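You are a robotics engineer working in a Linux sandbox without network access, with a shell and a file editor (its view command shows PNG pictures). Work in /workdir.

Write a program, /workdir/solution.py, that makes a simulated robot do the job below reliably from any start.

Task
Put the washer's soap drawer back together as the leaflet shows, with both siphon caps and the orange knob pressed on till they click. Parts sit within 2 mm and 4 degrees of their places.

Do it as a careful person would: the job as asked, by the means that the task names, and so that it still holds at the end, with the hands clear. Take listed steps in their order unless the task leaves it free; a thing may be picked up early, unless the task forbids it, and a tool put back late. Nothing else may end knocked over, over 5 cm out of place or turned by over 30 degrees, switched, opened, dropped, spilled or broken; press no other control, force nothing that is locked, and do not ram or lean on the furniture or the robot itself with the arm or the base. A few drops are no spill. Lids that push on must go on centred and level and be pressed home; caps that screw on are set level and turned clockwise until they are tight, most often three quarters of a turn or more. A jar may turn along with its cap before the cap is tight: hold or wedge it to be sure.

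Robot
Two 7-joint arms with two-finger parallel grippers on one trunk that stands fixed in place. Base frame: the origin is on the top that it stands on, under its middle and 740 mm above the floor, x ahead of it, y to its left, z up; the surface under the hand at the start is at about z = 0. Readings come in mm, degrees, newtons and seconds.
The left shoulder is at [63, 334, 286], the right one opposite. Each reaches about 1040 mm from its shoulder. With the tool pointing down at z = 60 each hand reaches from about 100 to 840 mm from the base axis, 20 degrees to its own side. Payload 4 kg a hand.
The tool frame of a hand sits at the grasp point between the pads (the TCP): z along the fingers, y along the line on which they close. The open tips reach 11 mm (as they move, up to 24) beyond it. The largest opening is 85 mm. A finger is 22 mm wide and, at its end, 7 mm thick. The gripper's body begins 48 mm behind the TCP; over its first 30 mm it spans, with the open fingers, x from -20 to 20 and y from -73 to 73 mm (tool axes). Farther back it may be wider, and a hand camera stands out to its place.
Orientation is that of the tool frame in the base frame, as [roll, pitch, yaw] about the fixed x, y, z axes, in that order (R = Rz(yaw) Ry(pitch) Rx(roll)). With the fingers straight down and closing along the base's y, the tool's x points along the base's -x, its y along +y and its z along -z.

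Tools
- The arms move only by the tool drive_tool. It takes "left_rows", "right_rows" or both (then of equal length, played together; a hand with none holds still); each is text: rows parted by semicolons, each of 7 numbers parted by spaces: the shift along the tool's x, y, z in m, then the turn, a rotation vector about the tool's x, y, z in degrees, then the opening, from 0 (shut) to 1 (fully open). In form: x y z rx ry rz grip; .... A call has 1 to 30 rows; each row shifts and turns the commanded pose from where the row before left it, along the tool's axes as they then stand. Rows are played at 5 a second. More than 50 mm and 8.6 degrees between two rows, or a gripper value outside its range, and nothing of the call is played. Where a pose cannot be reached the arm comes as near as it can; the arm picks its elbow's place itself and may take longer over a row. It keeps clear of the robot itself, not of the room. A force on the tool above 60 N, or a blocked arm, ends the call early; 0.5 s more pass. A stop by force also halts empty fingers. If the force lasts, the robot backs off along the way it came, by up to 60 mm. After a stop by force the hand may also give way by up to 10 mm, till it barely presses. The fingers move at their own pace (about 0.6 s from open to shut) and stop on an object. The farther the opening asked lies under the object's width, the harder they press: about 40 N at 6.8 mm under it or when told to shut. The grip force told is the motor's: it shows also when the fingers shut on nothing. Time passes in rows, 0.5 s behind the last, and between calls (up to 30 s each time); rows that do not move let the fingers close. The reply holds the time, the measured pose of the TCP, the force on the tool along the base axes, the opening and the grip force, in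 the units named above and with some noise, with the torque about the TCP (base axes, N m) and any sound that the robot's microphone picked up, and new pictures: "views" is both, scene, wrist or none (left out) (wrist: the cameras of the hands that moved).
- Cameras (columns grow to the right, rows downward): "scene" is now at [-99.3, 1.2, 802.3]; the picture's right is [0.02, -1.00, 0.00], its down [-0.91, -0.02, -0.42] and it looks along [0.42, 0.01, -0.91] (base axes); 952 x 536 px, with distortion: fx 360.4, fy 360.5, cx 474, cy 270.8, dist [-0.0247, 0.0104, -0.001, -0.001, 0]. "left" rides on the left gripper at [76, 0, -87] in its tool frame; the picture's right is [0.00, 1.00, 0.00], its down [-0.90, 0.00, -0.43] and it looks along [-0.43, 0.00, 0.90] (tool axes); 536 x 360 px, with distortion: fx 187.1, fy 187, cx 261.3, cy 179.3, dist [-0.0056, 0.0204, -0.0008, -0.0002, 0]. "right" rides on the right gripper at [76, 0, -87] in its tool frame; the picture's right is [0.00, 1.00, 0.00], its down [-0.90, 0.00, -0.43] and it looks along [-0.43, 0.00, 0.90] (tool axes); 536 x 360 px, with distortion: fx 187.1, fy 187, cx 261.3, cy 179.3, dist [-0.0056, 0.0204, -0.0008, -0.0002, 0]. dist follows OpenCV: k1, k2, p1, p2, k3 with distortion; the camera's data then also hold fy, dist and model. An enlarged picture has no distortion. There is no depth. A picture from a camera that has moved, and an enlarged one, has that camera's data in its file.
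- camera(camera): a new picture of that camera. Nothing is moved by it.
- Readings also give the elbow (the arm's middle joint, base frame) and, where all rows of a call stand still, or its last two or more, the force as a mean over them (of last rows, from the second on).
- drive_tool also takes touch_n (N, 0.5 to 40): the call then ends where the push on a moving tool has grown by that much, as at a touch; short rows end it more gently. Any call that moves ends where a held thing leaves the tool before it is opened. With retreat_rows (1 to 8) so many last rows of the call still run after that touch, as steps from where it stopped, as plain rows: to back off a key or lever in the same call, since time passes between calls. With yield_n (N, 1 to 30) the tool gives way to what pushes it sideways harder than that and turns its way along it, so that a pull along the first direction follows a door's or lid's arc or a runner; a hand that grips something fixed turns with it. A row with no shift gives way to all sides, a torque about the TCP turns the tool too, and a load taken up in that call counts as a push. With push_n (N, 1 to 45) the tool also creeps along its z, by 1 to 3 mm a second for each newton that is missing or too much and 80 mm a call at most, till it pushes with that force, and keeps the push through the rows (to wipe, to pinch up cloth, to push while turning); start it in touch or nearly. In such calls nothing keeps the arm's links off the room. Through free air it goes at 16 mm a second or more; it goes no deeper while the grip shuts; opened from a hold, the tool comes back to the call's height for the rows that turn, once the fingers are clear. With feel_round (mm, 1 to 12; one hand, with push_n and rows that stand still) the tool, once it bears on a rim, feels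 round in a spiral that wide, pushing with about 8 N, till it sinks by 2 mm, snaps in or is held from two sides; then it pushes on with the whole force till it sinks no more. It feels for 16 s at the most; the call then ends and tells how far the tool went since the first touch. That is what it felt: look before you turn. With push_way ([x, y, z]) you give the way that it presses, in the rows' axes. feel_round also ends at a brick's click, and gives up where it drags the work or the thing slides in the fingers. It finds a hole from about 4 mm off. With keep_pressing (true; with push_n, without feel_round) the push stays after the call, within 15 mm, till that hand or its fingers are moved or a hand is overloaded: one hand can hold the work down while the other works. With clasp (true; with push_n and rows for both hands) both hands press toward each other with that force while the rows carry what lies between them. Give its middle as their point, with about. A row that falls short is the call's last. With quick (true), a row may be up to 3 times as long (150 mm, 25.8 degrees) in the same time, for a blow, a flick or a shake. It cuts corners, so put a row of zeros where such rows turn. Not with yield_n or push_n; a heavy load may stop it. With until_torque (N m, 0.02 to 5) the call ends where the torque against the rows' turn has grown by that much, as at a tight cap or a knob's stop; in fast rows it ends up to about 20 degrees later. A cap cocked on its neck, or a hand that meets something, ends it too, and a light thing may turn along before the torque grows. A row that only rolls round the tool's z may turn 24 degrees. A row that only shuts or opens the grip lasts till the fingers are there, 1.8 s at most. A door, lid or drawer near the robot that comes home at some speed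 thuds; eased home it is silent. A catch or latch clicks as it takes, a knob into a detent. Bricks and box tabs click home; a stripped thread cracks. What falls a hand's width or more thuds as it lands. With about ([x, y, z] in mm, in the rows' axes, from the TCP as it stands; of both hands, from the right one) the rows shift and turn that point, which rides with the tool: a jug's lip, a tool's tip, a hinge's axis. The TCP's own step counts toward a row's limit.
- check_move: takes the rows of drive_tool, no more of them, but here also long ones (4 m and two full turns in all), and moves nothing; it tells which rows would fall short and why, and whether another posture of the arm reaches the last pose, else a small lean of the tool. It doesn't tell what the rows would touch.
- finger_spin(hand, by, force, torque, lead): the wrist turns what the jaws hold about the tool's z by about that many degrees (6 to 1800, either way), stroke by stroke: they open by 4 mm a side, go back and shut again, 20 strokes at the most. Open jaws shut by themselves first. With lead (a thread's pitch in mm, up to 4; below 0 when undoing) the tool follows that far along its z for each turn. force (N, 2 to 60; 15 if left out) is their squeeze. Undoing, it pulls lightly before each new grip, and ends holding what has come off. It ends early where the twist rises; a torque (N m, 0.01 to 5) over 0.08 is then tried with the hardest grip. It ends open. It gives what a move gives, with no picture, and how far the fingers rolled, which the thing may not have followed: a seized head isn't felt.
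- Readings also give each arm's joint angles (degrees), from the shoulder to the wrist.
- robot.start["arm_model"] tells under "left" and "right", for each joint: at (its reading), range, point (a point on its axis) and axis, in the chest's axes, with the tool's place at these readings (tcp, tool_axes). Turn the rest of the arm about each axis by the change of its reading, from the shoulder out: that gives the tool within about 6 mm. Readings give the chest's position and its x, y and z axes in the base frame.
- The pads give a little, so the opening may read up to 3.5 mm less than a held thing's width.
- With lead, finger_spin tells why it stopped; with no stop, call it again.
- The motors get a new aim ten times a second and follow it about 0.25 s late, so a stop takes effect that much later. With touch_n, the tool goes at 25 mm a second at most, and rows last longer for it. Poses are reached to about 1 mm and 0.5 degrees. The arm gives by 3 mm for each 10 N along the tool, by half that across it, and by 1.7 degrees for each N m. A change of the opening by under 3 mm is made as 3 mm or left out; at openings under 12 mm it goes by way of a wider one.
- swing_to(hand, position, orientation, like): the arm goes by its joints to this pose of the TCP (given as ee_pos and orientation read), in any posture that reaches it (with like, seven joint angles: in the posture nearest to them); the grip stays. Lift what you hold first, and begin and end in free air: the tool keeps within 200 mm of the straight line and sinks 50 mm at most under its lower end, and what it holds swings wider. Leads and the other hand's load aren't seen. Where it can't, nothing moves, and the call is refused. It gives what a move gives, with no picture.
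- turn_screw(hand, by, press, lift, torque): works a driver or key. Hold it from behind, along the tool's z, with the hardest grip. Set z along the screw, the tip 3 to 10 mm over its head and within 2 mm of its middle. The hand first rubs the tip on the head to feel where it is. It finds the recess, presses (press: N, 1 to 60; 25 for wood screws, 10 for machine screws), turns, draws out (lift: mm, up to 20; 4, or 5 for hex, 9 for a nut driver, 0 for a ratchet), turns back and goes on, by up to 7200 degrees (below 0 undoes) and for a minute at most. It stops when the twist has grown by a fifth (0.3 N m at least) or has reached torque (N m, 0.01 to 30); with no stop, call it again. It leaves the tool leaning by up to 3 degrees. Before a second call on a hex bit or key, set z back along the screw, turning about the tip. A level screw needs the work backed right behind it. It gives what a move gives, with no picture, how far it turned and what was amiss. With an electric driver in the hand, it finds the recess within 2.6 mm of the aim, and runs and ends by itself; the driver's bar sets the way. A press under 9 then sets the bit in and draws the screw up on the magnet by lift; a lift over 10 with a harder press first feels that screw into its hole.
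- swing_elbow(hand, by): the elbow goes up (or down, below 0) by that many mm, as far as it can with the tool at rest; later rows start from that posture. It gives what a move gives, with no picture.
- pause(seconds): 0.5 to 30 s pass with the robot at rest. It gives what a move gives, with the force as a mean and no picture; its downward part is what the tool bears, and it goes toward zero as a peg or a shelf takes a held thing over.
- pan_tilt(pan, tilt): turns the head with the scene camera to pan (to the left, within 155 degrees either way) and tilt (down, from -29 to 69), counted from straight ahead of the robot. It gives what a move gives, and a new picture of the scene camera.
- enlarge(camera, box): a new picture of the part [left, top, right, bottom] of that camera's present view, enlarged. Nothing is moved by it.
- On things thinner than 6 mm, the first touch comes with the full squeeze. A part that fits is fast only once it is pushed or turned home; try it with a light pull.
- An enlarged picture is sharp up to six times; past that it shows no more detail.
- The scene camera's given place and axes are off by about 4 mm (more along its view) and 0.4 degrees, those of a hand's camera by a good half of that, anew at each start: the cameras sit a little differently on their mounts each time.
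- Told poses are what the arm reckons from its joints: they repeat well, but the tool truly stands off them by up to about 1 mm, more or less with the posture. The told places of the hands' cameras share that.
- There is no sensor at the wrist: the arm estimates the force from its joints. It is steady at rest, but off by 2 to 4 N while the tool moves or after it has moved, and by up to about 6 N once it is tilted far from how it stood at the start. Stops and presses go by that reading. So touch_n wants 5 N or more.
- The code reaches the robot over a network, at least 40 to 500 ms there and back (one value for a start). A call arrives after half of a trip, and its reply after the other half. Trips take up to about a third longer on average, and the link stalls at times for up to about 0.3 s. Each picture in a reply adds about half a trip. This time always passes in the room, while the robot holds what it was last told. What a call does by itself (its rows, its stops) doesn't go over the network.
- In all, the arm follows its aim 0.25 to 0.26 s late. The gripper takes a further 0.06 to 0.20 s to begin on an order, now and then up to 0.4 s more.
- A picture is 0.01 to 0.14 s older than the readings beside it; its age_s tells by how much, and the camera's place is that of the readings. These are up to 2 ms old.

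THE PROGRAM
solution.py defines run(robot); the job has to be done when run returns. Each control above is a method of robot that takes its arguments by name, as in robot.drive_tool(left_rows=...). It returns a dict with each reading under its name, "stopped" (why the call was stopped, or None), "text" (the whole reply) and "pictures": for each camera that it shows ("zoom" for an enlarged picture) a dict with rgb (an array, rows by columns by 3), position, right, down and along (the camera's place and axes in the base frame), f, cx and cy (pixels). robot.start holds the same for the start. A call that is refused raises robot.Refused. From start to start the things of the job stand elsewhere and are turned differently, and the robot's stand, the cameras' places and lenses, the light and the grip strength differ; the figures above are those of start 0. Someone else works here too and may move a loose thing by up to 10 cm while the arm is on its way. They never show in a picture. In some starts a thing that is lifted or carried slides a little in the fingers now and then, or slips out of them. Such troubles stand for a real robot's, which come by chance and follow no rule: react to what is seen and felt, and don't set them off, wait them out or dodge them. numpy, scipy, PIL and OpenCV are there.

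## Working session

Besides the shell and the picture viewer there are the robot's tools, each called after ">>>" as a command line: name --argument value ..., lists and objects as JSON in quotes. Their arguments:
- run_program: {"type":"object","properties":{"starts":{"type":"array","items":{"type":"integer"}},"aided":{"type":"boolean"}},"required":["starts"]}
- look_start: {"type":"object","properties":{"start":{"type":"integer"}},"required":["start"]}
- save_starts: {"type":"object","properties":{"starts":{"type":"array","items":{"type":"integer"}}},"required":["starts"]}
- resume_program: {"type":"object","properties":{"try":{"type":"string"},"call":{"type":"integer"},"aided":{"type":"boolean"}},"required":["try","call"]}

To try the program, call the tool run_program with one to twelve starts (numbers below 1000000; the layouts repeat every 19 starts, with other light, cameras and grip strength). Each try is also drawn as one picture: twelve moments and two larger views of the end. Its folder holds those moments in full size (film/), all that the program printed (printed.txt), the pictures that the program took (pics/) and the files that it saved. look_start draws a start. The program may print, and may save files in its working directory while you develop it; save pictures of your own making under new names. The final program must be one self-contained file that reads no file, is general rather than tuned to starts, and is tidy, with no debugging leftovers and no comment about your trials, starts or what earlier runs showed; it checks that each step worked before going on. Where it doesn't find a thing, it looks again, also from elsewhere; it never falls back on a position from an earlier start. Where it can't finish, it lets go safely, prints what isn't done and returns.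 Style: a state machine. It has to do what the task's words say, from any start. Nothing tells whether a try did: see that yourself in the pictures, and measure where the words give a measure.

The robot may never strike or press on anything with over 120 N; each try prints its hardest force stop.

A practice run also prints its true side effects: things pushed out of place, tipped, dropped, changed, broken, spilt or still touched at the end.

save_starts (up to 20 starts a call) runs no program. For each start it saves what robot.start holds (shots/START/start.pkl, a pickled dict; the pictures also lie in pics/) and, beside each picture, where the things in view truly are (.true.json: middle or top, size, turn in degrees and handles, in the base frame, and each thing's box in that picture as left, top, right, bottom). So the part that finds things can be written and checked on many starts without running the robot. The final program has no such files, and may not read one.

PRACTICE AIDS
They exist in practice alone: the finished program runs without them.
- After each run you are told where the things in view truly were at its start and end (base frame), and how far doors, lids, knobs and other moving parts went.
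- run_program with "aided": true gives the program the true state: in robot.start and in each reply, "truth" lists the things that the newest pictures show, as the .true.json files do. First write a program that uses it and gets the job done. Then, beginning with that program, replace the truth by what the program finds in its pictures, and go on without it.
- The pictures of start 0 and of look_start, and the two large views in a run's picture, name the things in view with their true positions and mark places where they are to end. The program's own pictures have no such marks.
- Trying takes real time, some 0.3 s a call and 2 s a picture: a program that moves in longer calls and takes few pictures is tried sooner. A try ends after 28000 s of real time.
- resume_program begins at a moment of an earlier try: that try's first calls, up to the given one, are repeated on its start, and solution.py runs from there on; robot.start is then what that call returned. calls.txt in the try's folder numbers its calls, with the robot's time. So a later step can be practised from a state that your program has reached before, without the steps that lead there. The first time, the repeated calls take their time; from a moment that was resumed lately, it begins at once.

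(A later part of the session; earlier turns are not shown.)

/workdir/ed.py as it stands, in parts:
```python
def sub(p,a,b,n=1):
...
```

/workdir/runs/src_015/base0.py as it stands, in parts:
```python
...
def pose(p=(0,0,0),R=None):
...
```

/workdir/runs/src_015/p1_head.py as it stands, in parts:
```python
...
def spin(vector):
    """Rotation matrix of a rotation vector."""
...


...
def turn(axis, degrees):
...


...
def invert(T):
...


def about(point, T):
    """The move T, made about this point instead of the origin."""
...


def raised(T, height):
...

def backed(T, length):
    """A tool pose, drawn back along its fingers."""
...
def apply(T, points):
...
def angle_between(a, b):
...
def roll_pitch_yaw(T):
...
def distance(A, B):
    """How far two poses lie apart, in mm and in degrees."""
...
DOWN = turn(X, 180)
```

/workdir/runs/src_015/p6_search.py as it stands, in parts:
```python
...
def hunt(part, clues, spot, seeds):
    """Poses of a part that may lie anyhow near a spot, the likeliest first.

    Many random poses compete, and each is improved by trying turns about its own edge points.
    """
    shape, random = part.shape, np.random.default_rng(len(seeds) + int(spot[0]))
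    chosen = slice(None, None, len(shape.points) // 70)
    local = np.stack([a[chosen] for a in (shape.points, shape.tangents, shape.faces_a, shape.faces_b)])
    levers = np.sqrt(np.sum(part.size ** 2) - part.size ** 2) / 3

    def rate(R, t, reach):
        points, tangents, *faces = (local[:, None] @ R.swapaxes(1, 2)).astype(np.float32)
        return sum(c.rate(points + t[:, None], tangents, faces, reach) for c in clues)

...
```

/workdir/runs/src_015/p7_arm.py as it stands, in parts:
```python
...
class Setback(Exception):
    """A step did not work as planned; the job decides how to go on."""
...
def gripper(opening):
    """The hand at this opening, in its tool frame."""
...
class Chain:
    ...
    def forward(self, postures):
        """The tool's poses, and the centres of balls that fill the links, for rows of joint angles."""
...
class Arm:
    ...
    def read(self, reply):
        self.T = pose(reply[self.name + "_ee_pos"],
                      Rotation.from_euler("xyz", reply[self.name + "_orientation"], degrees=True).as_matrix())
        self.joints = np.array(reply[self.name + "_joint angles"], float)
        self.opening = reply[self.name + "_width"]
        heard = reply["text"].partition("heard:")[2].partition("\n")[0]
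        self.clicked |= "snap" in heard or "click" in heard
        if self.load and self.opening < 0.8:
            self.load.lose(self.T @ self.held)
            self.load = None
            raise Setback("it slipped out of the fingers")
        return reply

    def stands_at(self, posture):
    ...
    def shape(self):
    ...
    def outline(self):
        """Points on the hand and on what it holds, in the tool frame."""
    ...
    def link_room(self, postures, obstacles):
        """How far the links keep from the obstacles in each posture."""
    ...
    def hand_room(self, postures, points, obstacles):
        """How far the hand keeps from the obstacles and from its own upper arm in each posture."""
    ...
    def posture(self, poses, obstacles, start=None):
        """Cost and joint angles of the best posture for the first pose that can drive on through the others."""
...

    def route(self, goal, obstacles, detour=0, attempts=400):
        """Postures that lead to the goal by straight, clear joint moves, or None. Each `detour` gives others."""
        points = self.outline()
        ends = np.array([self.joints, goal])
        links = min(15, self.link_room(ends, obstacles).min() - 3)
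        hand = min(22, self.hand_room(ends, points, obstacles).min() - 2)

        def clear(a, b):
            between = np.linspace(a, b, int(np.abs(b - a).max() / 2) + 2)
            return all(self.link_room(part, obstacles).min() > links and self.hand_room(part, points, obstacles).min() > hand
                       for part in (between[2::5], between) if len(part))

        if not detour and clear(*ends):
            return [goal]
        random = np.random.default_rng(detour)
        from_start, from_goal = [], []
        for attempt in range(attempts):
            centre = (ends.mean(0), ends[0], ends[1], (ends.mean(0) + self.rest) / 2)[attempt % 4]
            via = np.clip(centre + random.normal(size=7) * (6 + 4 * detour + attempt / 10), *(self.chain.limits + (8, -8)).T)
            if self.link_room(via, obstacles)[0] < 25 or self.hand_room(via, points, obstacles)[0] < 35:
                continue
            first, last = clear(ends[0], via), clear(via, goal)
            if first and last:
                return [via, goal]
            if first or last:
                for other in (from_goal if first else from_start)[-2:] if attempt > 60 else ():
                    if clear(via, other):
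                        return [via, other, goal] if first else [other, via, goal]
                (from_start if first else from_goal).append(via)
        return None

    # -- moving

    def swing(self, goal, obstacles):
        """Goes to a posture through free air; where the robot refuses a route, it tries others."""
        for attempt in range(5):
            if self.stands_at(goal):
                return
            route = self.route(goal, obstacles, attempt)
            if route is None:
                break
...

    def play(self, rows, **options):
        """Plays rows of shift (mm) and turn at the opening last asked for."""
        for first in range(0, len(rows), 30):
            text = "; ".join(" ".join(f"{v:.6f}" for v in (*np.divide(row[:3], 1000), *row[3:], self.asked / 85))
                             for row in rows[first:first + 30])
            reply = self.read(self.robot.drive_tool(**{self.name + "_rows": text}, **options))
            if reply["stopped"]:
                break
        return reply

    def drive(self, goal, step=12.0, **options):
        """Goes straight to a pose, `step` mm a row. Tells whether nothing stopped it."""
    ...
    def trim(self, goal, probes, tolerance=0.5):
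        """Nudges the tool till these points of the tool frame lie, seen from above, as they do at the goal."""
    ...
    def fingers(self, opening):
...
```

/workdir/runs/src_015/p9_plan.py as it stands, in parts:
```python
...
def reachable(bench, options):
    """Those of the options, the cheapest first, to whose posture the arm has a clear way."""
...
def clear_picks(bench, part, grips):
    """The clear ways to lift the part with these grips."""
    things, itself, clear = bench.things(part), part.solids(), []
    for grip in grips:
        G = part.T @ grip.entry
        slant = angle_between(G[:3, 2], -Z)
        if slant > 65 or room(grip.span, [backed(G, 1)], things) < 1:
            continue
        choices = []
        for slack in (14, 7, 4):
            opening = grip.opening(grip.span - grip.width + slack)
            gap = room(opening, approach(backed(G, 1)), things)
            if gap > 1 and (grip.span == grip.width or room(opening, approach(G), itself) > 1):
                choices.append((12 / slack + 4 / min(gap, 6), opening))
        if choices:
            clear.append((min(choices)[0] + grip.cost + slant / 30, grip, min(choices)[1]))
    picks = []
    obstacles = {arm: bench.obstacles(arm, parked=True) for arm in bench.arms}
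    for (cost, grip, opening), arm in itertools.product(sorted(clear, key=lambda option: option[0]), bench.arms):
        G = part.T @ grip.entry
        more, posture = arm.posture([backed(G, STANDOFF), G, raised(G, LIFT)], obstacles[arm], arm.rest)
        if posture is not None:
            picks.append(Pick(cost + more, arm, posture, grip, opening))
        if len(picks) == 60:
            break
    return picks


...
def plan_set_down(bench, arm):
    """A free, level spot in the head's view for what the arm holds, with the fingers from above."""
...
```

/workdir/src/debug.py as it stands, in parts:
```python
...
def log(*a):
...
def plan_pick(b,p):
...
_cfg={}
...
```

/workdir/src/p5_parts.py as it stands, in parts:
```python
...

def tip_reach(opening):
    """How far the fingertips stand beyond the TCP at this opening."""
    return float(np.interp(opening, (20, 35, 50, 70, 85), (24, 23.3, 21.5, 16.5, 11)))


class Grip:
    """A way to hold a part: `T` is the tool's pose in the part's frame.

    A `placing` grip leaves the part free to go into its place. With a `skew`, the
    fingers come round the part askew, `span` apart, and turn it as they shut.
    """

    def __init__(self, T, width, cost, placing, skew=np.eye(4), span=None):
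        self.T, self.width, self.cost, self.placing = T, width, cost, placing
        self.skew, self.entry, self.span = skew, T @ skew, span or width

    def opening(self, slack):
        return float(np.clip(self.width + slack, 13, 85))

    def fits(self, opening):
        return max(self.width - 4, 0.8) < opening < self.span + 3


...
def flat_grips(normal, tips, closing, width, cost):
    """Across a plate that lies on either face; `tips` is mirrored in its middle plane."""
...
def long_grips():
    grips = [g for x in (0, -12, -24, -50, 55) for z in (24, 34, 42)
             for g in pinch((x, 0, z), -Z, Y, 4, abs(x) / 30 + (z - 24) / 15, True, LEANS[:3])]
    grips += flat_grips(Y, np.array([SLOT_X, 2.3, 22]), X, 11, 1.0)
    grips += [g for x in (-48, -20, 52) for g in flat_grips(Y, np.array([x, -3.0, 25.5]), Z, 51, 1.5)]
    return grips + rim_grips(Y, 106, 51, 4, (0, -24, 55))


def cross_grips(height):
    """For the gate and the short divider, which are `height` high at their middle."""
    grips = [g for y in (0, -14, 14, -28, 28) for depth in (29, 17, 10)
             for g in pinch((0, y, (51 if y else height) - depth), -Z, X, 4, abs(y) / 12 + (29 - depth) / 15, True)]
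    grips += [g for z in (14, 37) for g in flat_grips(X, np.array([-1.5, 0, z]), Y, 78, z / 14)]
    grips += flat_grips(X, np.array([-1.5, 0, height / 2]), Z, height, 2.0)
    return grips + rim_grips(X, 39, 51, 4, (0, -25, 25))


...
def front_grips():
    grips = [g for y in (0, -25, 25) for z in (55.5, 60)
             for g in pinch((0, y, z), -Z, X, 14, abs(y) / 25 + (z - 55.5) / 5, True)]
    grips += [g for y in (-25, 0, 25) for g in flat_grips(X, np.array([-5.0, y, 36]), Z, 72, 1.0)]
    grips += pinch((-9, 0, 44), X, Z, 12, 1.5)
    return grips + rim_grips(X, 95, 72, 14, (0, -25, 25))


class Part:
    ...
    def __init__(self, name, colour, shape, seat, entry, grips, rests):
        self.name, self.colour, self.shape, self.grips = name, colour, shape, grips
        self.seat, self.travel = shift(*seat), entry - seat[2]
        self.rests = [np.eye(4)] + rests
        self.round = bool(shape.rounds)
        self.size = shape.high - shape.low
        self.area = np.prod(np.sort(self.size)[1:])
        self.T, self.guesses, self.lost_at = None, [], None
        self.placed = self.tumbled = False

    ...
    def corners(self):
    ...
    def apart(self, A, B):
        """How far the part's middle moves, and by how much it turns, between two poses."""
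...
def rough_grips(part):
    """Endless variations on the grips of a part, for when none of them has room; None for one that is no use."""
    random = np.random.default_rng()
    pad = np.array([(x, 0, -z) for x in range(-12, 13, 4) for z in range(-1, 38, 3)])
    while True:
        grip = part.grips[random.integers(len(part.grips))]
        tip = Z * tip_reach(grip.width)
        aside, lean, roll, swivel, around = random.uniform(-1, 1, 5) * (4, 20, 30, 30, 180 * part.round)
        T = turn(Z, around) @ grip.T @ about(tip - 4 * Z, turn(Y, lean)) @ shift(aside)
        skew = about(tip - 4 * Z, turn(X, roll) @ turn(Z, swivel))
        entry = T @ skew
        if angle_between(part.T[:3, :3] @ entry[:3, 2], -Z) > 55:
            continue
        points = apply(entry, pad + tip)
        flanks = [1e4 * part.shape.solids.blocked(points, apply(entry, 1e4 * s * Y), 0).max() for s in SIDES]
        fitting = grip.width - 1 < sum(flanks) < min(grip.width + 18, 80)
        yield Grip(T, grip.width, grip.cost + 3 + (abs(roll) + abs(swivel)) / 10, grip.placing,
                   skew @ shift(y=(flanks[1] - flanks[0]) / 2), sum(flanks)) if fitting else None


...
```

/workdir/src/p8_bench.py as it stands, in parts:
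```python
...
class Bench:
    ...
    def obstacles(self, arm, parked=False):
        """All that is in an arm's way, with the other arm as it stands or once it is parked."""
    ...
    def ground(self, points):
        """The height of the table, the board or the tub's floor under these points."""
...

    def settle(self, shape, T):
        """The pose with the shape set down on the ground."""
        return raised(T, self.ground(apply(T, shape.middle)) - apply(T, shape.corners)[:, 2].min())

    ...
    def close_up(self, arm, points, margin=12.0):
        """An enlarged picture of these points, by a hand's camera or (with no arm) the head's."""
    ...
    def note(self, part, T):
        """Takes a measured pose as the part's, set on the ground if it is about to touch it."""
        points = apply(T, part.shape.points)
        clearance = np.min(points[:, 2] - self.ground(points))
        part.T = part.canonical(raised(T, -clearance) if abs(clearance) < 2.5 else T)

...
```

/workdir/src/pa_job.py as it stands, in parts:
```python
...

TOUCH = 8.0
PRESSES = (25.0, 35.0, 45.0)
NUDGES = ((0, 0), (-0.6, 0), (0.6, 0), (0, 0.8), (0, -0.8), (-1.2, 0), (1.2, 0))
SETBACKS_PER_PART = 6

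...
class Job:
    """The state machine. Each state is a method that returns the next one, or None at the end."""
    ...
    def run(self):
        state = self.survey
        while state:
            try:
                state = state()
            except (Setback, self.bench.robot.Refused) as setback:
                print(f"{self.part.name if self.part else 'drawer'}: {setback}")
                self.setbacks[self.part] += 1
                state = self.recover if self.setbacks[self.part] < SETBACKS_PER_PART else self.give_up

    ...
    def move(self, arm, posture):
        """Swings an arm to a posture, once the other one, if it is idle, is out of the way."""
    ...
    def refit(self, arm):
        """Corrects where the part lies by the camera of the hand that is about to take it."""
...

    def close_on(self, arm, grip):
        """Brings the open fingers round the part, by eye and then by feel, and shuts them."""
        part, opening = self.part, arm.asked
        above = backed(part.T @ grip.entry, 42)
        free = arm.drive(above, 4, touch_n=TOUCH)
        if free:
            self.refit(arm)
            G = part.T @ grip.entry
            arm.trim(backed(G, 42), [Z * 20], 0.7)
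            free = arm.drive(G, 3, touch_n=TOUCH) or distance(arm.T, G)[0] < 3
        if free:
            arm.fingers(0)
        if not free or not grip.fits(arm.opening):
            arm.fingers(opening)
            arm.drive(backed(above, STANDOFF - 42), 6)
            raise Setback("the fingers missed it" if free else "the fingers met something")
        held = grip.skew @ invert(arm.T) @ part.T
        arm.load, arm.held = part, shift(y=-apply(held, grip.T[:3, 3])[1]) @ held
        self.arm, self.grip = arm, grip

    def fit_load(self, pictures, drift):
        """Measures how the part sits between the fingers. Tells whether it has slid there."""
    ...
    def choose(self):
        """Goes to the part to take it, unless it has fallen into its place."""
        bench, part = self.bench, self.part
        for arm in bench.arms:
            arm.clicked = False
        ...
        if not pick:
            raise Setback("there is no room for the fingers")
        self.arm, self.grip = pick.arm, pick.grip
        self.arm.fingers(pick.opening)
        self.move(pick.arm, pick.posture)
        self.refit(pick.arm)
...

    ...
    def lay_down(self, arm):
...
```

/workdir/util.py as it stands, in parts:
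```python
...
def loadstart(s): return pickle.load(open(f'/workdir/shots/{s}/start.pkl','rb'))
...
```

```bash
cd /workdir && cat > e_a.py <<'E'
from ed import *
sub('p6_search.py','np.random.default_rng(len(seeds) + int(spot[0]))','np.random.default_rng()')
# loss
sub('p7_arm.py','''            raise Setback("it slipped out of the fingers")
        return reply
''','''            raise Setback("it slipped out of the fingers")
        return reply
''')
between('p7_arm.py','    def route(self','    def play(self','''    def route(self, goal, obstacles, detour=0, attempts=400):
        """Postures that lead to the goal by straight, clear joint moves, or None. Each `detour` gives others."""
        points = self.outline()
        ends = np.array([self.joints, goal])
        at_ends = self.hand_room(ends, points, obstacles)
        if at_ends[1] < 3:
            return None
        links, hand = min(15, self.link_room(ends, obstacles).min() - 3), min(22, at_ends.min() - 2)

        def clear(a, b):
            between = np.linspace(a, b, int(np.abs(b - a).max() / 2) + 2)
            return all(self.link_room(part, obstacles).min() > links and self.hand_room(part, points, obstacles).min() > hand
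                       for part in (between[2::5], between) if len(part))

        if not detour and clear(*ends):
            return [goal]
        random = np.random.default_rng(detour)
        from_start, from_goal = [], []
        for attempt in range(attempts):
            centre = (ends.mean(0), ends[0], ends[1], (ends.mean(0) + self.rest) / 2)[attempt % 4]
            via = np.clip(centre + random.normal(size=7) * (6 + 4 * detour + attempt / 10), *(self.chain.limits + (8, -8)).T)
            if self.link_room(via, obstacles)[0] < 25 or self.hand_room(via, points, obstacles)[0] < 35:
                continue
            first, last = clear(ends[0], via), clear(via, goal)
            if first and last:
                return [via, goal]
            if first or last:
                for other in (from_goal if first else from_start)[-2:] if attempt > 60 else ():
                    if clear(via, other):
                        return [via, other, goal] if first else [other, via, goal]
                (from_start if first else from_goal).append(via)
        return None

    # -- moving

    def swing(self, goal, obstacles):
        """Goes to a posture through free air; where the robot refuses a route, it tries others."""
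        for attempt in range(3):
            if self.stands_at(goal):
                return
            route = self.route(goal, obstacles, attempt)
            if route is None:
                break
            if all(self._swing_straight(posture) for posture in route):
                return
        raise Setback(f"the {self.name} arm finds no clear way")

    def _swing_straight(self, goal):
        """Swings the joints evenly, in halves if the move is wide or is refused. Tells whether it got there."""
        tools = self.chain.forward(np.linspace(self.joints, goal, 21))[0]
        places, heights = tools[:, :3, 3], tools[:, 2, 3]
        bow = np.linalg.norm(places - np.linspace(places[0], places[-1], 21), axis=1).max()
        turning = sum(distance(a, b)[1] for a, b in zip(tools, tools[1:]))
        if bow < 140 and turning < 110 and heights.min() > min(heights[0], heights[-1]) - 30:
            try:
                reply = self.robot.swing_to(hand=self.name, position=places[-1].tolist(),
                                            orientation=roll_pitch_yaw(tools[-1]), like=goal.tolist())
            except self.robot.Refused:
                if np.abs(goal - self.joints).max() < 15:
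                    return False
            else:
                if self.read(reply)["stopped"]:
                    raise Setback(f"a swing was stopped: {reply['stopped']}")
                return True
        return self._swing_straight((self.joints + goal) / 2) and self._swing_straight(goal)

''')
E
python3 e_a.py; sed -n 1,241p src/p3_vision.py
```

```text
# ----------------------------------------------------------------- pictures

MOUNT_SPREAD = np.array([2, 2, 3.5, 0.2, 0.2, 0.2])
VIEW_SPREAD = np.array([0.5, 0.5, 0.5, 0.15, 0.15, 0.1])


class Picture:
    """A camera picture. `mount` corrects the camera's told pose; `cover` hides things in it."""

    def __init__(self, data, mount=None, cover=NOTHING, camera=None):
        self.camera, self.rgb = camera, data["rgb"]
        self.height, self.width = self.rgb.shape[:2]
        axes = np.stack([data["right"], data["down"], data["along"]], 1)
        self.told = pose(data["position"], Rotation.from_matrix(axes).as_matrix())
        self.focal = np.array([data["f"], data.get("fy", data["f"])], float)
        self.centre = np.array([data["cx"], data["cy"]], float) - 0.5
        self.lens = np.array(data.get("dist", np.zeros(5)), float)
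        self.cover = cover
        self._blurred = {}
        self.remount(np.eye(4) if mount is None else mount)

    def remount(self, mount):
        self.T = self.told @ mount
        self.eye = self.T[:3, 3]

    def project(self, points, T=None):
        T = self.T if T is None else T
        local = (np.asarray(points, float) - T[:3, 3]) @ T[:3, :3]
        xy = local[..., :2] / np.maximum(local[..., 2:], 1.0)
        if self.lens.any():
            k1, k2, p1, p2, k3 = self.lens
            x, y = xy[..., 0], xy[..., 1]
            r2 = np.minimum(x * x + y * y, 4.0)
            gain = 1 + r2 * (k1 + r2 * (k2 + r2 * k3))
            xy = np.stack([x * gain + 2 * p1 * x * y + p2 * (r2 + 2 * x * x),
                           y * gain + p1 * (r2 + 2 * y * y) + 2 * p2 * x * y], -1)
        return self.centre + self.focal * xy

    def on_level(self, pixels, z):
        """Where the rays of these pixels meet the level plane at height z."""
        xy = (np.asarray(pixels, float).reshape(-1, 2) - self.centre) / self.focal
        if self.lens.any():
            xy = cv2.undistortPoints(xy[:, None], np.eye(3), self.lens)[:, 0]
        rays = np.c_[xy, np.ones(len(xy))] @ self.T[:3, :3].T
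        return self.eye + rays * ((z - self.eye[2]) / np.minimum(rays[:, 2:], -1e-3))

    def scale(self, point):
        """Pixels to a millimetre at this point."""
        return self.focal[0] / max((point - self.eye) @ self.T[:3, 2], 1.0)

    def holds(self, pixels, border=0.0):
        return np.all((pixels >= border) & (pixels <= np.array([self.width, self.height]) - 1 - border), -1)

    def blurred(self, sigma):
        if sigma not in self._blurred:
            self._blurred[sigma] = cv2.GaussianBlur(self.rgb.astype(np.float32), (0, 0), sigma)
        return self._blurred[sigma]


def sample(image, pixels):
    """Interpolated values of an image at a two-dimensional array of pixels."""
    pixels = pixels.astype(np.float32)
    return cv2.remap(image, pixels[..., 0], pixels[..., 1], cv2.INTER_LINEAR, borderMode=cv2.BORDER_REPLICATE)


# ------------------------------------------------------------- edge fitting

class EdgeScan:
    """Contrast in one picture along short lines across the edges of a posed shape."""

    STEPS = np.arange(-20, 21)

    def __init__(self, picture, shape, T, reach, hidden_by):
        local, tangents = shape.outline(apply(invert(T), picture.eye))
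        points = apply(T, local)
        pixels = picture.project(points)
        self.scale = picture.scale(apply(T, shape.middle))
        along = picture.project(points + 0.1 * tangents @ T[:3, :3].T) - pixels
        keep = picture.holds(pixels, 4) & (np.linalg.norm(along, axis=1) > 0.02 * self.scale)
        keep[keep] = ~(hidden_by.hide(points[keep], picture.eye) | picture.cover.hide(points[keep], picture.eye, 1.0))
        self.picture, self.local, self.points, self.pixels = picture, local[keep], points[keep], pixels[keep]
        along = unit(along[keep])
        self.across = along[:, ::-1] * (1, -1)
        self.step = max(0.35, reach * self.scale / self.STEPS[-1])
        self.contrast = np.zeros((len(along), len(self.STEPS)), np.float32)
        if len(along):
            image = picture.blurred(round(max(0.7, self.step), 1))
            offsets = self.step * np.arange(self.STEPS[0] - 1, self.STEPS[-1] + 2)
            lines = self.pixels[:, None] + offsets[:, None] * self.across[:, None]
            values = sum(sample(image, lines + side * along[:, None]) for side in (-1.5, 0, 1.5)) / 3
            slope = np.linalg.norm(values[:, 2:] - values[:, :-2], axis=2) / (2 * self.step)
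            self.contrast = slope * max(1.0, self.step)

    def peaks(self):
        """Offsets (pixels) of the contrast's peaks along each line, and their strengths from 0 to 1."""
        left, mid, right = self.contrast[:, :-2], self.contrast[:, 1:-1], self.contrast[:, 2:]
        nearby = ndimage.maximum_filter1d(self.contrast, 2 * int(3 / self.step) + 1, axis=1)[:, 1:-1]
        is_peak = (mid >= left) & (mid > right) & (mid > 3.0) & (mid > 0.3 * nearby)
        fine = 0.5 * (left - right) / np.minimum(left - 2 * mid + right, -1e-6)
        offsets = (self.STEPS[1:-1] + np.where(is_peak, fine, 0)) * self.step
        return offsets, np.where(is_peak, mid / (mid + 12.0), 0)

    def motion(self, frame):
        """Pixels that each edge point moves across its edge for each mm or degree about `frame`."""
        arm = self.points - frame[:3, 3]
        moves = [np.tile(axis, (len(arm), 1)) for axis in frame[:3, :3].T]
        moves += [np.radians(np.cross(axis, arm)) for axis in frame[:3, :3].T]
        return np.stack([np.sum((self.picture.project(self.points + 0.1 * m) - self.pixels) * self.across, 1) * 10
                         for m in moves], 1)


class Fit:
    """Fits the pose of a shape to the edges in one or more pictures.

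    `spread` tells how far the first guess may be off, along and about the axes
    of `frame` (the base's axes through the shape's middle, if none is given),
    and `drift` how far each camera may stand off its told place. The apparent
    size of a small shape is not trusted to tell its distance.

    Afterwards `T` is the pose, `support` the share of its edges that show, and
    `evidence` the length of the edges that show less that of those that don't.
    """

    def __init__(self, shape, T, pictures, spread, reach, hidden_by=NOTHING, frame=None, drift=0.0):
        self.shape, self.pictures, self.hidden_by = shape, pictures, hidden_by
        self.first, self.T = T, T
        self.frame = pose(apply(T, shape.middle)) if frame is None else frame
        sizing = drift + 120 / np.max(shape.high - shape.low)
        self.spread = np.maximum(np.r_[spread, np.tile((drift, drift, sizing), len(pictures))], 1e-4)
        self.change = np.zeros(len(self.spread))
        self.support, self.evidence, self.count = 0.0, 0.0, 0
        while reach > 1.6:
            self._search(reach)
            reach /= 2.5
        for tolerance in (2.5, 1.2, 0.7):
            self._settle(tolerance)

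    def _scans(self, reach):
        """The scans of all pictures, and how their edge points move with each unknown."""
        scans, rates = [], []
        for i, picture in enumerate(self.pictures):
            own, line = slice(6 + 3 * i, 9 + 3 * i), unit(apply(self.T, self.shape.middle) - picture.eye)
            moves = np.c_[picture.T[:3, :2], line]
            T = shift(*moves @ self.change[own]) @ self.T
            scan = EdgeScan(picture, self.shape, T, reach, self.hidden_by)
            if len(scan.points):
                scans.append(scan)
                rates.append(np.zeros((len(scan.points), len(self.spread))))
                rates[-1][:, :6] = scan.motion(self.frame)
                rates[-1][:, own] = rates[-1][:, :3] @ self.frame[:3, :3].T @ moves
        return scans, rates

    def _move(self, step):
        self.change = self.change + step
        self.T = self.frame @ twist(self.change[:6]) @ invert(self.frame) @ self.first

    def _leverage(self, rates):
        """Each point's share in fixing the pose, so that short edges have a say beside long ones."""
        normal = rates.T @ rates + np.diag(30 * self.spread ** -2.0)
        shares = np.sum(rates * np.linalg.solve(normal, rates.T).T, 1) + 1e-9
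        shares = np.minimum(shares, 6 * shares.mean())
        return shares / shares.sum()

    def _search(self, reach):
        """Coarse stage: a random search for the pose whose edges meet the most contrast."""
        scans, rates = self._scans(reach)
        if not scans:
            return
        rates = np.vstack([rate / scan.step for rate, scan in zip(rates, scans)])
        gains = np.vstack([s.peaks()[1] for s in scans])
        random = np.random.default_rng(0)
        chosen = random.choice(len(rates), 400, p=self._leverage(rates))
        rates, gains = rates[chosen], gains[chosen]
        rows, middle = np.arange(len(rates)), gains.shape[1] // 2
        width = np.minimum(self.spread, 0.5 * middle / np.maximum(np.sqrt(np.mean(rates ** 2, 0)), 1e-6))
        groups = [slice(0, 6)] + [slice(i, i + 2) for i in range(6, len(width), 3) if self.spread[i] > 0.3]
        best = np.zeros((1, len(width)))
        for stage, blur in enumerate((3.0, 2.5, 2.0, 1.5, 1.5, 1.0)):
            bell = np.exp(-0.5 * (np.arange(-9, 10) / blur) ** 2)
            padded = np.pad(gains, ((0, 0), (9, 9)))
            field = np.max([w * padded[:, i:i + gains.shape[1]] for i, w in enumerate(bell)], 0)
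            field[:, [0, -1]] = 0
            for group in groups:
                count, shrink = (700, 0.55 ** stage) if group.start == 0 else (150, 0.8 ** stage)
                trials = best[random.integers(len(best), size=count)]
                trials[:, group] += random.normal(size=trials[:, group].shape) * width[group] * shrink
                trials = np.vstack([best, trials])
                columns = np.clip(np.rint(trials @ rates.T).astype(int) + middle, 0, 2 * middle)
                scores = field[rows, columns].mean(1) - 0.004 * np.sum(((self.change + trials) / self.spread) ** 2, 1)
                best = trials[np.argsort(-scores)[:20]]
        self._move(best[0])

    def _settle(self, tolerance):
        """Fine stage: least squares on the nearest clear edge of each point."""
        scans, rates = self._scans(1.0)
        if not scans:
            return
        rates = np.vstack(rates)
        offsets, gains = (np.vstack(a) for a in zip(*[s.peaks() for s in scans]))
        slack = np.concatenate([np.full(len(s.points), max(1.0, 0.25 * s.scale)) for s in scans])
        rows, step = np.arange(len(rates)), np.zeros(len(self.spread))
        for _ in range(4):
            misses = (offsets - (rates @ step)[:, None]) / (tolerance * slack[:, None])
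            weights = gains / (1 + misses ** 2) ** 2
            chosen = weights.argmax(1)
            found, weight = offsets[rows, chosen], weights[rows, chosen] / slack ** 2
            normal = (rates.T * weight) @ rates + np.diag(self.spread ** -2.0)
            step = np.linalg.solve(normal, rates.T @ (weight * found) - self.change / self.spread ** 2)
        self._move(step)
        misses = (offsets - (rates @ step)[:, None]) / slack[:, None]
        self.support = float(np.minimum(2 * (gains * (np.abs(misses) < 1.2)).max(1), 1) @ self._leverage(rates))
        self.evidence = float(self.shape.spacing * np.sum((gains * np.exp(-0.5 * misses ** 2)).max(1) - 0.25))
        self.count = len(rates)


def calibrate(shape, T, pictures):
    """Finds how each camera sits on its mount, from pictures of a thing that stands level.

    Returns the cameras' mount corrections by name, and the thing's pose.
    """
    names = sorted({p.camera for p in pictures})
    spread = np.concatenate([(10, 10, 0.3, 0.03, 0.03, 2)] + [MOUNT_SPREAD * (2 if n == "scene" else 1) for n in names])

    def unpack(state):
        return {n: twist(v) for n, v in zip(names, state[6:].reshape(-1, 6))}, T @ twist(state[:6])

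    def misses(state):
        mounts, placed = unpack(state)
        errors = [invert(placed) @ p.told @ mounts[p.camera] @ local for p, local in seen]
        return np.concatenate([np.r_[E[:3, 3], spin_vector(E[:3, :3])] / VIEW_SPREAD for E in errors] + [state / spread])

    state = np.zeros(len(spread))
    for reach, slack in ((12, (6, 6, 6, 0.7, 0.7, 1.0)), (3, (1.5, 1.5, 1.5, 0.3, 0.3, 0.3))):
        fits = [Fit(shape, unpack(state)[1], [p], slack, reach) for p in pictures]
        seen = [(p, invert(p.T) @ fit.T) for p, fit in zip(pictures, fits) if fit.support > 0.45]
        state = least_squares(misses, state, loss="soft_l1", f_scale=2).x
        for picture in pictures:
            picture.remount(unpack(state)[0][picture.camera])
    return unpack(state)
```

```bash
cd /workdir && cat > e_b.py <<'E'
from ed import *
sub('p7_arm.py','''            raise Setback("it slipped out of the fingers")
        return reply
''','''            raise Setback("it slipped out of the fingers")
        if self.load and "left the tool" in str(reply["stopped"]):
            self.fingers(0)
        return reply
''')
between('p5_parts.py','def tip_reach','class Grip','''def tip_reach(opening):
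    """How far the fingertips stand beyond the TCP at this opening."""
    return float(np.sqrt(57.5 ** 2 - (opening / 2 - 5.5) ** 2) - 33.2)


''')
sub('p8_bench.py','''    def settle(self, shape, T):''','''    def clearance(self, shape, T):
        """How far a shape keeps above the ground."""
        points = apply(T, shape.points)
        return np.min(points[:, 2] - self.ground(points))

    def settle(self, shape, T):''')
sub('p8_bench.py','''        points = apply(T, part.shape.points)
        clearance = np.min(points[:, 2] - self.ground(points))
''','''        clearance = self.clearance(part.shape, T)
''')
sub('p5_parts.py','''        self.T, self.guesses, self.lost_at = None, [], None
''','''        self.T, self.guesses, self.lost_at, self.tried = None, [], None, []
''')
sub('p9_plan.py','''            clear.append((min(choices)[0] + grip.cost + slant / 30, grip, min(choices)[1]))''',
'''            repeats = sum(distance(G, T)[0] < 10 and abs(G[:3, 1] @ T[:3, 1]) > 0.9 for T in part.tried)
            clear.append((min(choices)[0] + grip.cost + slant / 30 + 3 * repeats, grip, min(choices)[1]))''')
sub('pa_job.py','''        self.arm, self.grip = pick.arm, pick.grip
''','''        self.arm, self.grip = pick.arm, pick.grip
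        part.tried.append(part.T @ pick.grip.entry)
''')
between('pa_job.py','    def close_on(','        if not free or not grip.fits','''    def close_on(self, arm, grip):
        """Brings the open fingers round the part, by eye and then by feel, and shuts them.

        Fingertips that have to reach down to the ground are made to bear on it lightly.
        """
        part, opening = self.part, arm.asked
        above = backed(part.T @ grip.entry, 42)
        free = arm.drive(above, 4, touch_n=TOUCH)
        if free:
            self.refit(arm)
            G = part.T @ grip.entry
            arm.trim(backed(G, 42), [Z * 20], 0.7)
            sink = SINK * (self.bench.clearance(gripper(round(grip.width)), G) < 2)
            free = arm.drive(raised(G, -sink), 3, touch_n=TOUCH) or distance(arm.T, G)[0] < 3
        if free:
            arm.fingers(grip.width - SQUEEZE if grip.width > 30 else 0)
''')
sub('pa_job.py','TOUCH = 8.0\n','TOUCH = 8.0\nSINK = 2.5\nSQUEEZE = 8.0\n')
sub('pa_job.py','SETBACKS_PER_PART = 6','SETBACKS_PER_PART = 10')
sub('pa_job.py','except (Setback, self.bench.robot.Refused) as setback:\n                print(f"{self.part','except (Setback, self.bench.robot.Refused, ValueError, cv2.error) as setback:\n                print(f"{self.part')
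E
python3 e_b.py; grep -n "opening\b" src/p7_arm.py src/pa_job.py | cut -c1-150; python3 -c "
from dev import *
print([round(tip_reach(w),1) for w in (0,4,11,20,35,51,65,70,78,85)])"
```

```text
src/p7_arm.py:18:def gripper(opening):
src/p7_arm.py:19:    """The hand at this opening, in its tool frame."""
src/p7_arm.py:20:    h, t = opening / 2, tip_reach(opening)
src/p7_arm.py:25:    crank = np.array([np.interp(opening, (0, 30, 60, 85), v) for v in ((56, 61, 63, 63), (-64, -72, -80, -89))])
src/p7_arm.py:135:        self.opening = reply[self.name + "_width"]
src/p7_arm.py:138:        if self.load and self.opening < 0.8:
src/p7_arm.py:151:        return gripper(round(max(self.opening, 0)))
src/p7_arm.py:274:        """Plays rows of shift (mm) and turn at the opening last asked for."""
src/p7_arm.py:300:    def fingers(self, opening):
src/p7_arm.py:301:        self.asked = float(opening)
src/pa_job.py:81:        part, opening = self.part, arm.asked
src/pa_job.py:92:        if not free or not grip.fits(arm.opening):
src/pa_job.py:93:            arm.fingers(opening)
src/pa_job.py:231:        self.arm.fingers(pick.opening)
src/pa_job.py:256:        taker.fingers(plan.grip.opening(12))
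src/pa_job.py:262:        giver.fingers(giving.opening(10))
src/pa_job.py:296:                if distance(arm.T, seated)[1] > 8 or room(self.grip.opening(8), [seated], bench.things(part)) < 1:
src/pa_job.py:326:        arm.fingers(self.grip.opening(8))
src/pa_job.py:398:        arm.fingers(min(arm.opening + 14, 85))
[24.0, 24.2, 24.3, 24.1, 23.0, 20.7, 17.6, 16.2, 13.5, 10.8]
```

```bash
cd /workdir && cat > e_c.py <<'E'
from ed import *
sub('p7_arm.py','if self.load and self.opening < 0.8:','if self.load and self.opening < self.asked + 0.8:')
sub('p7_arm.py','''in str(reply["stopped"]):
            self.fingers(0)''','''in str(reply["stopped"]):
            self.fingers(self.asked)''')
sub('p5_parts.py','''    grips += [g for x in (-48, -20, 52) for g in flat_grips(Y, np.array([x, -3.0, 25.5]), Z, 51, 1.5)]''',
'''    grips += [g for x in (-80, -48, -20, 5, 52, 80) for y in (-6.0, -3.0, -1.5)
              for g in flat_grips(Y, np.array([x, y, 25.5]), Z, 51, 3 + y / 3 + abs(x) / 60)]''')
sub('p5_parts.py','''    grips += [g for z in (14, 37) for g in flat_grips(X, np.array([-1.5, 0, z]), Y, 78, z / 14)]
    grips += flat_grips(X, np.array([-1.5, 0, height / 2]), Z, height, 2.0)
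''','''    for x in (-7.0, -1.5):
        grips += [g for z in (14, 37) for g in flat_grips(X, np.array([x, 0, z]), Y, 78, 2 + x / 4 + z / 14)]
        grips += flat_grips(X, np.array([x, 0, height / 2]), Z, height, 4 + x / 4)
''')
sub('p5_parts.py','''for y in (-25, 0, 25) for g in flat_grips(X, np.array([-5.0, y, 36]), Z, 72, 1.0)]''','''for y in (0, -25, 25, -55, 55, -82, 82) for g in flat_grips(X, np.array([-5.0, y, 36]), Z, 72, 1 + (y / 50) ** 2)]''')
E
python3 e_c.py
cat > cfg_flat.py <<'E'
def _setup(job):
    global SINK,SQUEEZE,print
    print=lambda *a:None
    b=job.bench;rng=np.random.default_rng()
    k=int(abs(b.robot.start['left_joint angles'][0])*10+abs(b.robot.start['right_joint angles'][1])*10)%4
    part=b.parts[(4,4,5,3)[k]];allg=list(part.grips);n=[0];cur=[None];flat=[False]
    def done(r):
        if cur[0]: log('   TRIAL',cur[0],r)
        cur[0]=None
    def next_step(s):
        global SINK,SQUEEZE
        s.setbacks.clear();n[0]+=1;s.part=part;part.tried=[]
        if n[0]>11 or _now[0]>1150: return None
        SINK=rng.choice([0,2.5,4.5]);SQUEEZE=rng.choice([3.5,8]);return s.locate
    Job.next_step=next_step
    def choose(s):
        up=part.T[2,2]>.8
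        ws=[4] if up else list(rng.permutation(sorted({g.width for g in allg if g.width>4})))
        for w in ws:
            gs=[g for g in allg if g.width==w and (g.placing or not up)]
            ps=clear_picks(b,part,gs);pick=next(reachable(b,ps),None)
            if pick: break
        else: pick=plan_pick(b,part)
        if not pick: return None
        G=part.T@pick.grip.entry
        cur[0]=None if up else '%s w %d sink %.1f sq %.1f clr %.1f slant %.0f tilt %.0f'%(part.name[:5],pick.grip.width,SINK,SQUEEZE,b.clearance(gripper(round(pick.grip.width)),G),angle_between(G[:3,2],-Z),angle_between(part.T[:3,2],Z))
        s.arm,s.grip=pick.arm,pick.grip;s.arm.fingers(pick.opening);s.move(pick.arm,pick.posture);s.refit(pick.arm);return s.take
    Job.choose=choose
    def carry(s):
        arm=s.arm;place=plan_set_down(b,arm);s.move(arm,place.posture)
        T=raised(place.T,6);ax=T[:3,np.argmax(part.size*(1,1,0))]
        G=about(T[:3,3],turn(ax,28))@T@invert(arm.held)
        arm.drive(G,5,touch_n=TOUCH);arm.load=None;part.tumbled=True
        arm.fingers(40);arm.drive(backed(arm.T,60),5);arm.drive(raised(arm.T,60),10);return s.next_step
    Job.carry=carry
    def hand_over(s):
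        arm=s.arm;w0=arm.opening
        for _ in range(30):
            T=pose(apply(b.tub,(-20,180*np.sign(arm.chain.shoulder[1]),190)),spin(Z*rng.uniform(0,360))@spin(X*45)@spin(Z*rng.choice([0,90,180,270]))@DOWN[:3,:3])
            c,q=arm.posture([T],b.obstacles(arm))
            if q is not None and c<4 and arm.route(q,b.obstacles(arm),attempts=20): s.move(arm,q);break
        part.T=arm.T@arm.held
        s.fit_load([b.close_up(arm,part.corners(),25)],0)
        done('OK w %.1f off %s'%(w0,np.round(part.apart(invert(s.grip.T),arm.held),1)))
        s.lay_down(arm);return s.next_step
    Job.hand_over=hand_over
    rec=Job.recover
    def recover(s):
        done('FAIL '+open('log.txt').read().rsplit('SETBACK',1)[1].split('\n')[0]);return rec(s)
    Job.recover=recover
_cfg['setup']=_setup
E
./build.sh dev cfg_flat.py; python3 - <<'E'
from util import *
for s in range(19):
    st=loadstart(s);print(s,int(abs(st['left_joint angles'][0])*10+abs(st['right_joint angles'][1])*10)%4,end='; ')
E
```

```text
  2354  13926 117952 solution.py
0 0; 1 3; 2 2; 3 1; 4 3; 5 3; 6 0; 7 3; 8 3; 9 1; 10 2; 11 1; 12 1; 13 1; 14 1; 15 2; 16 3; 17 2; 18 3; 
```

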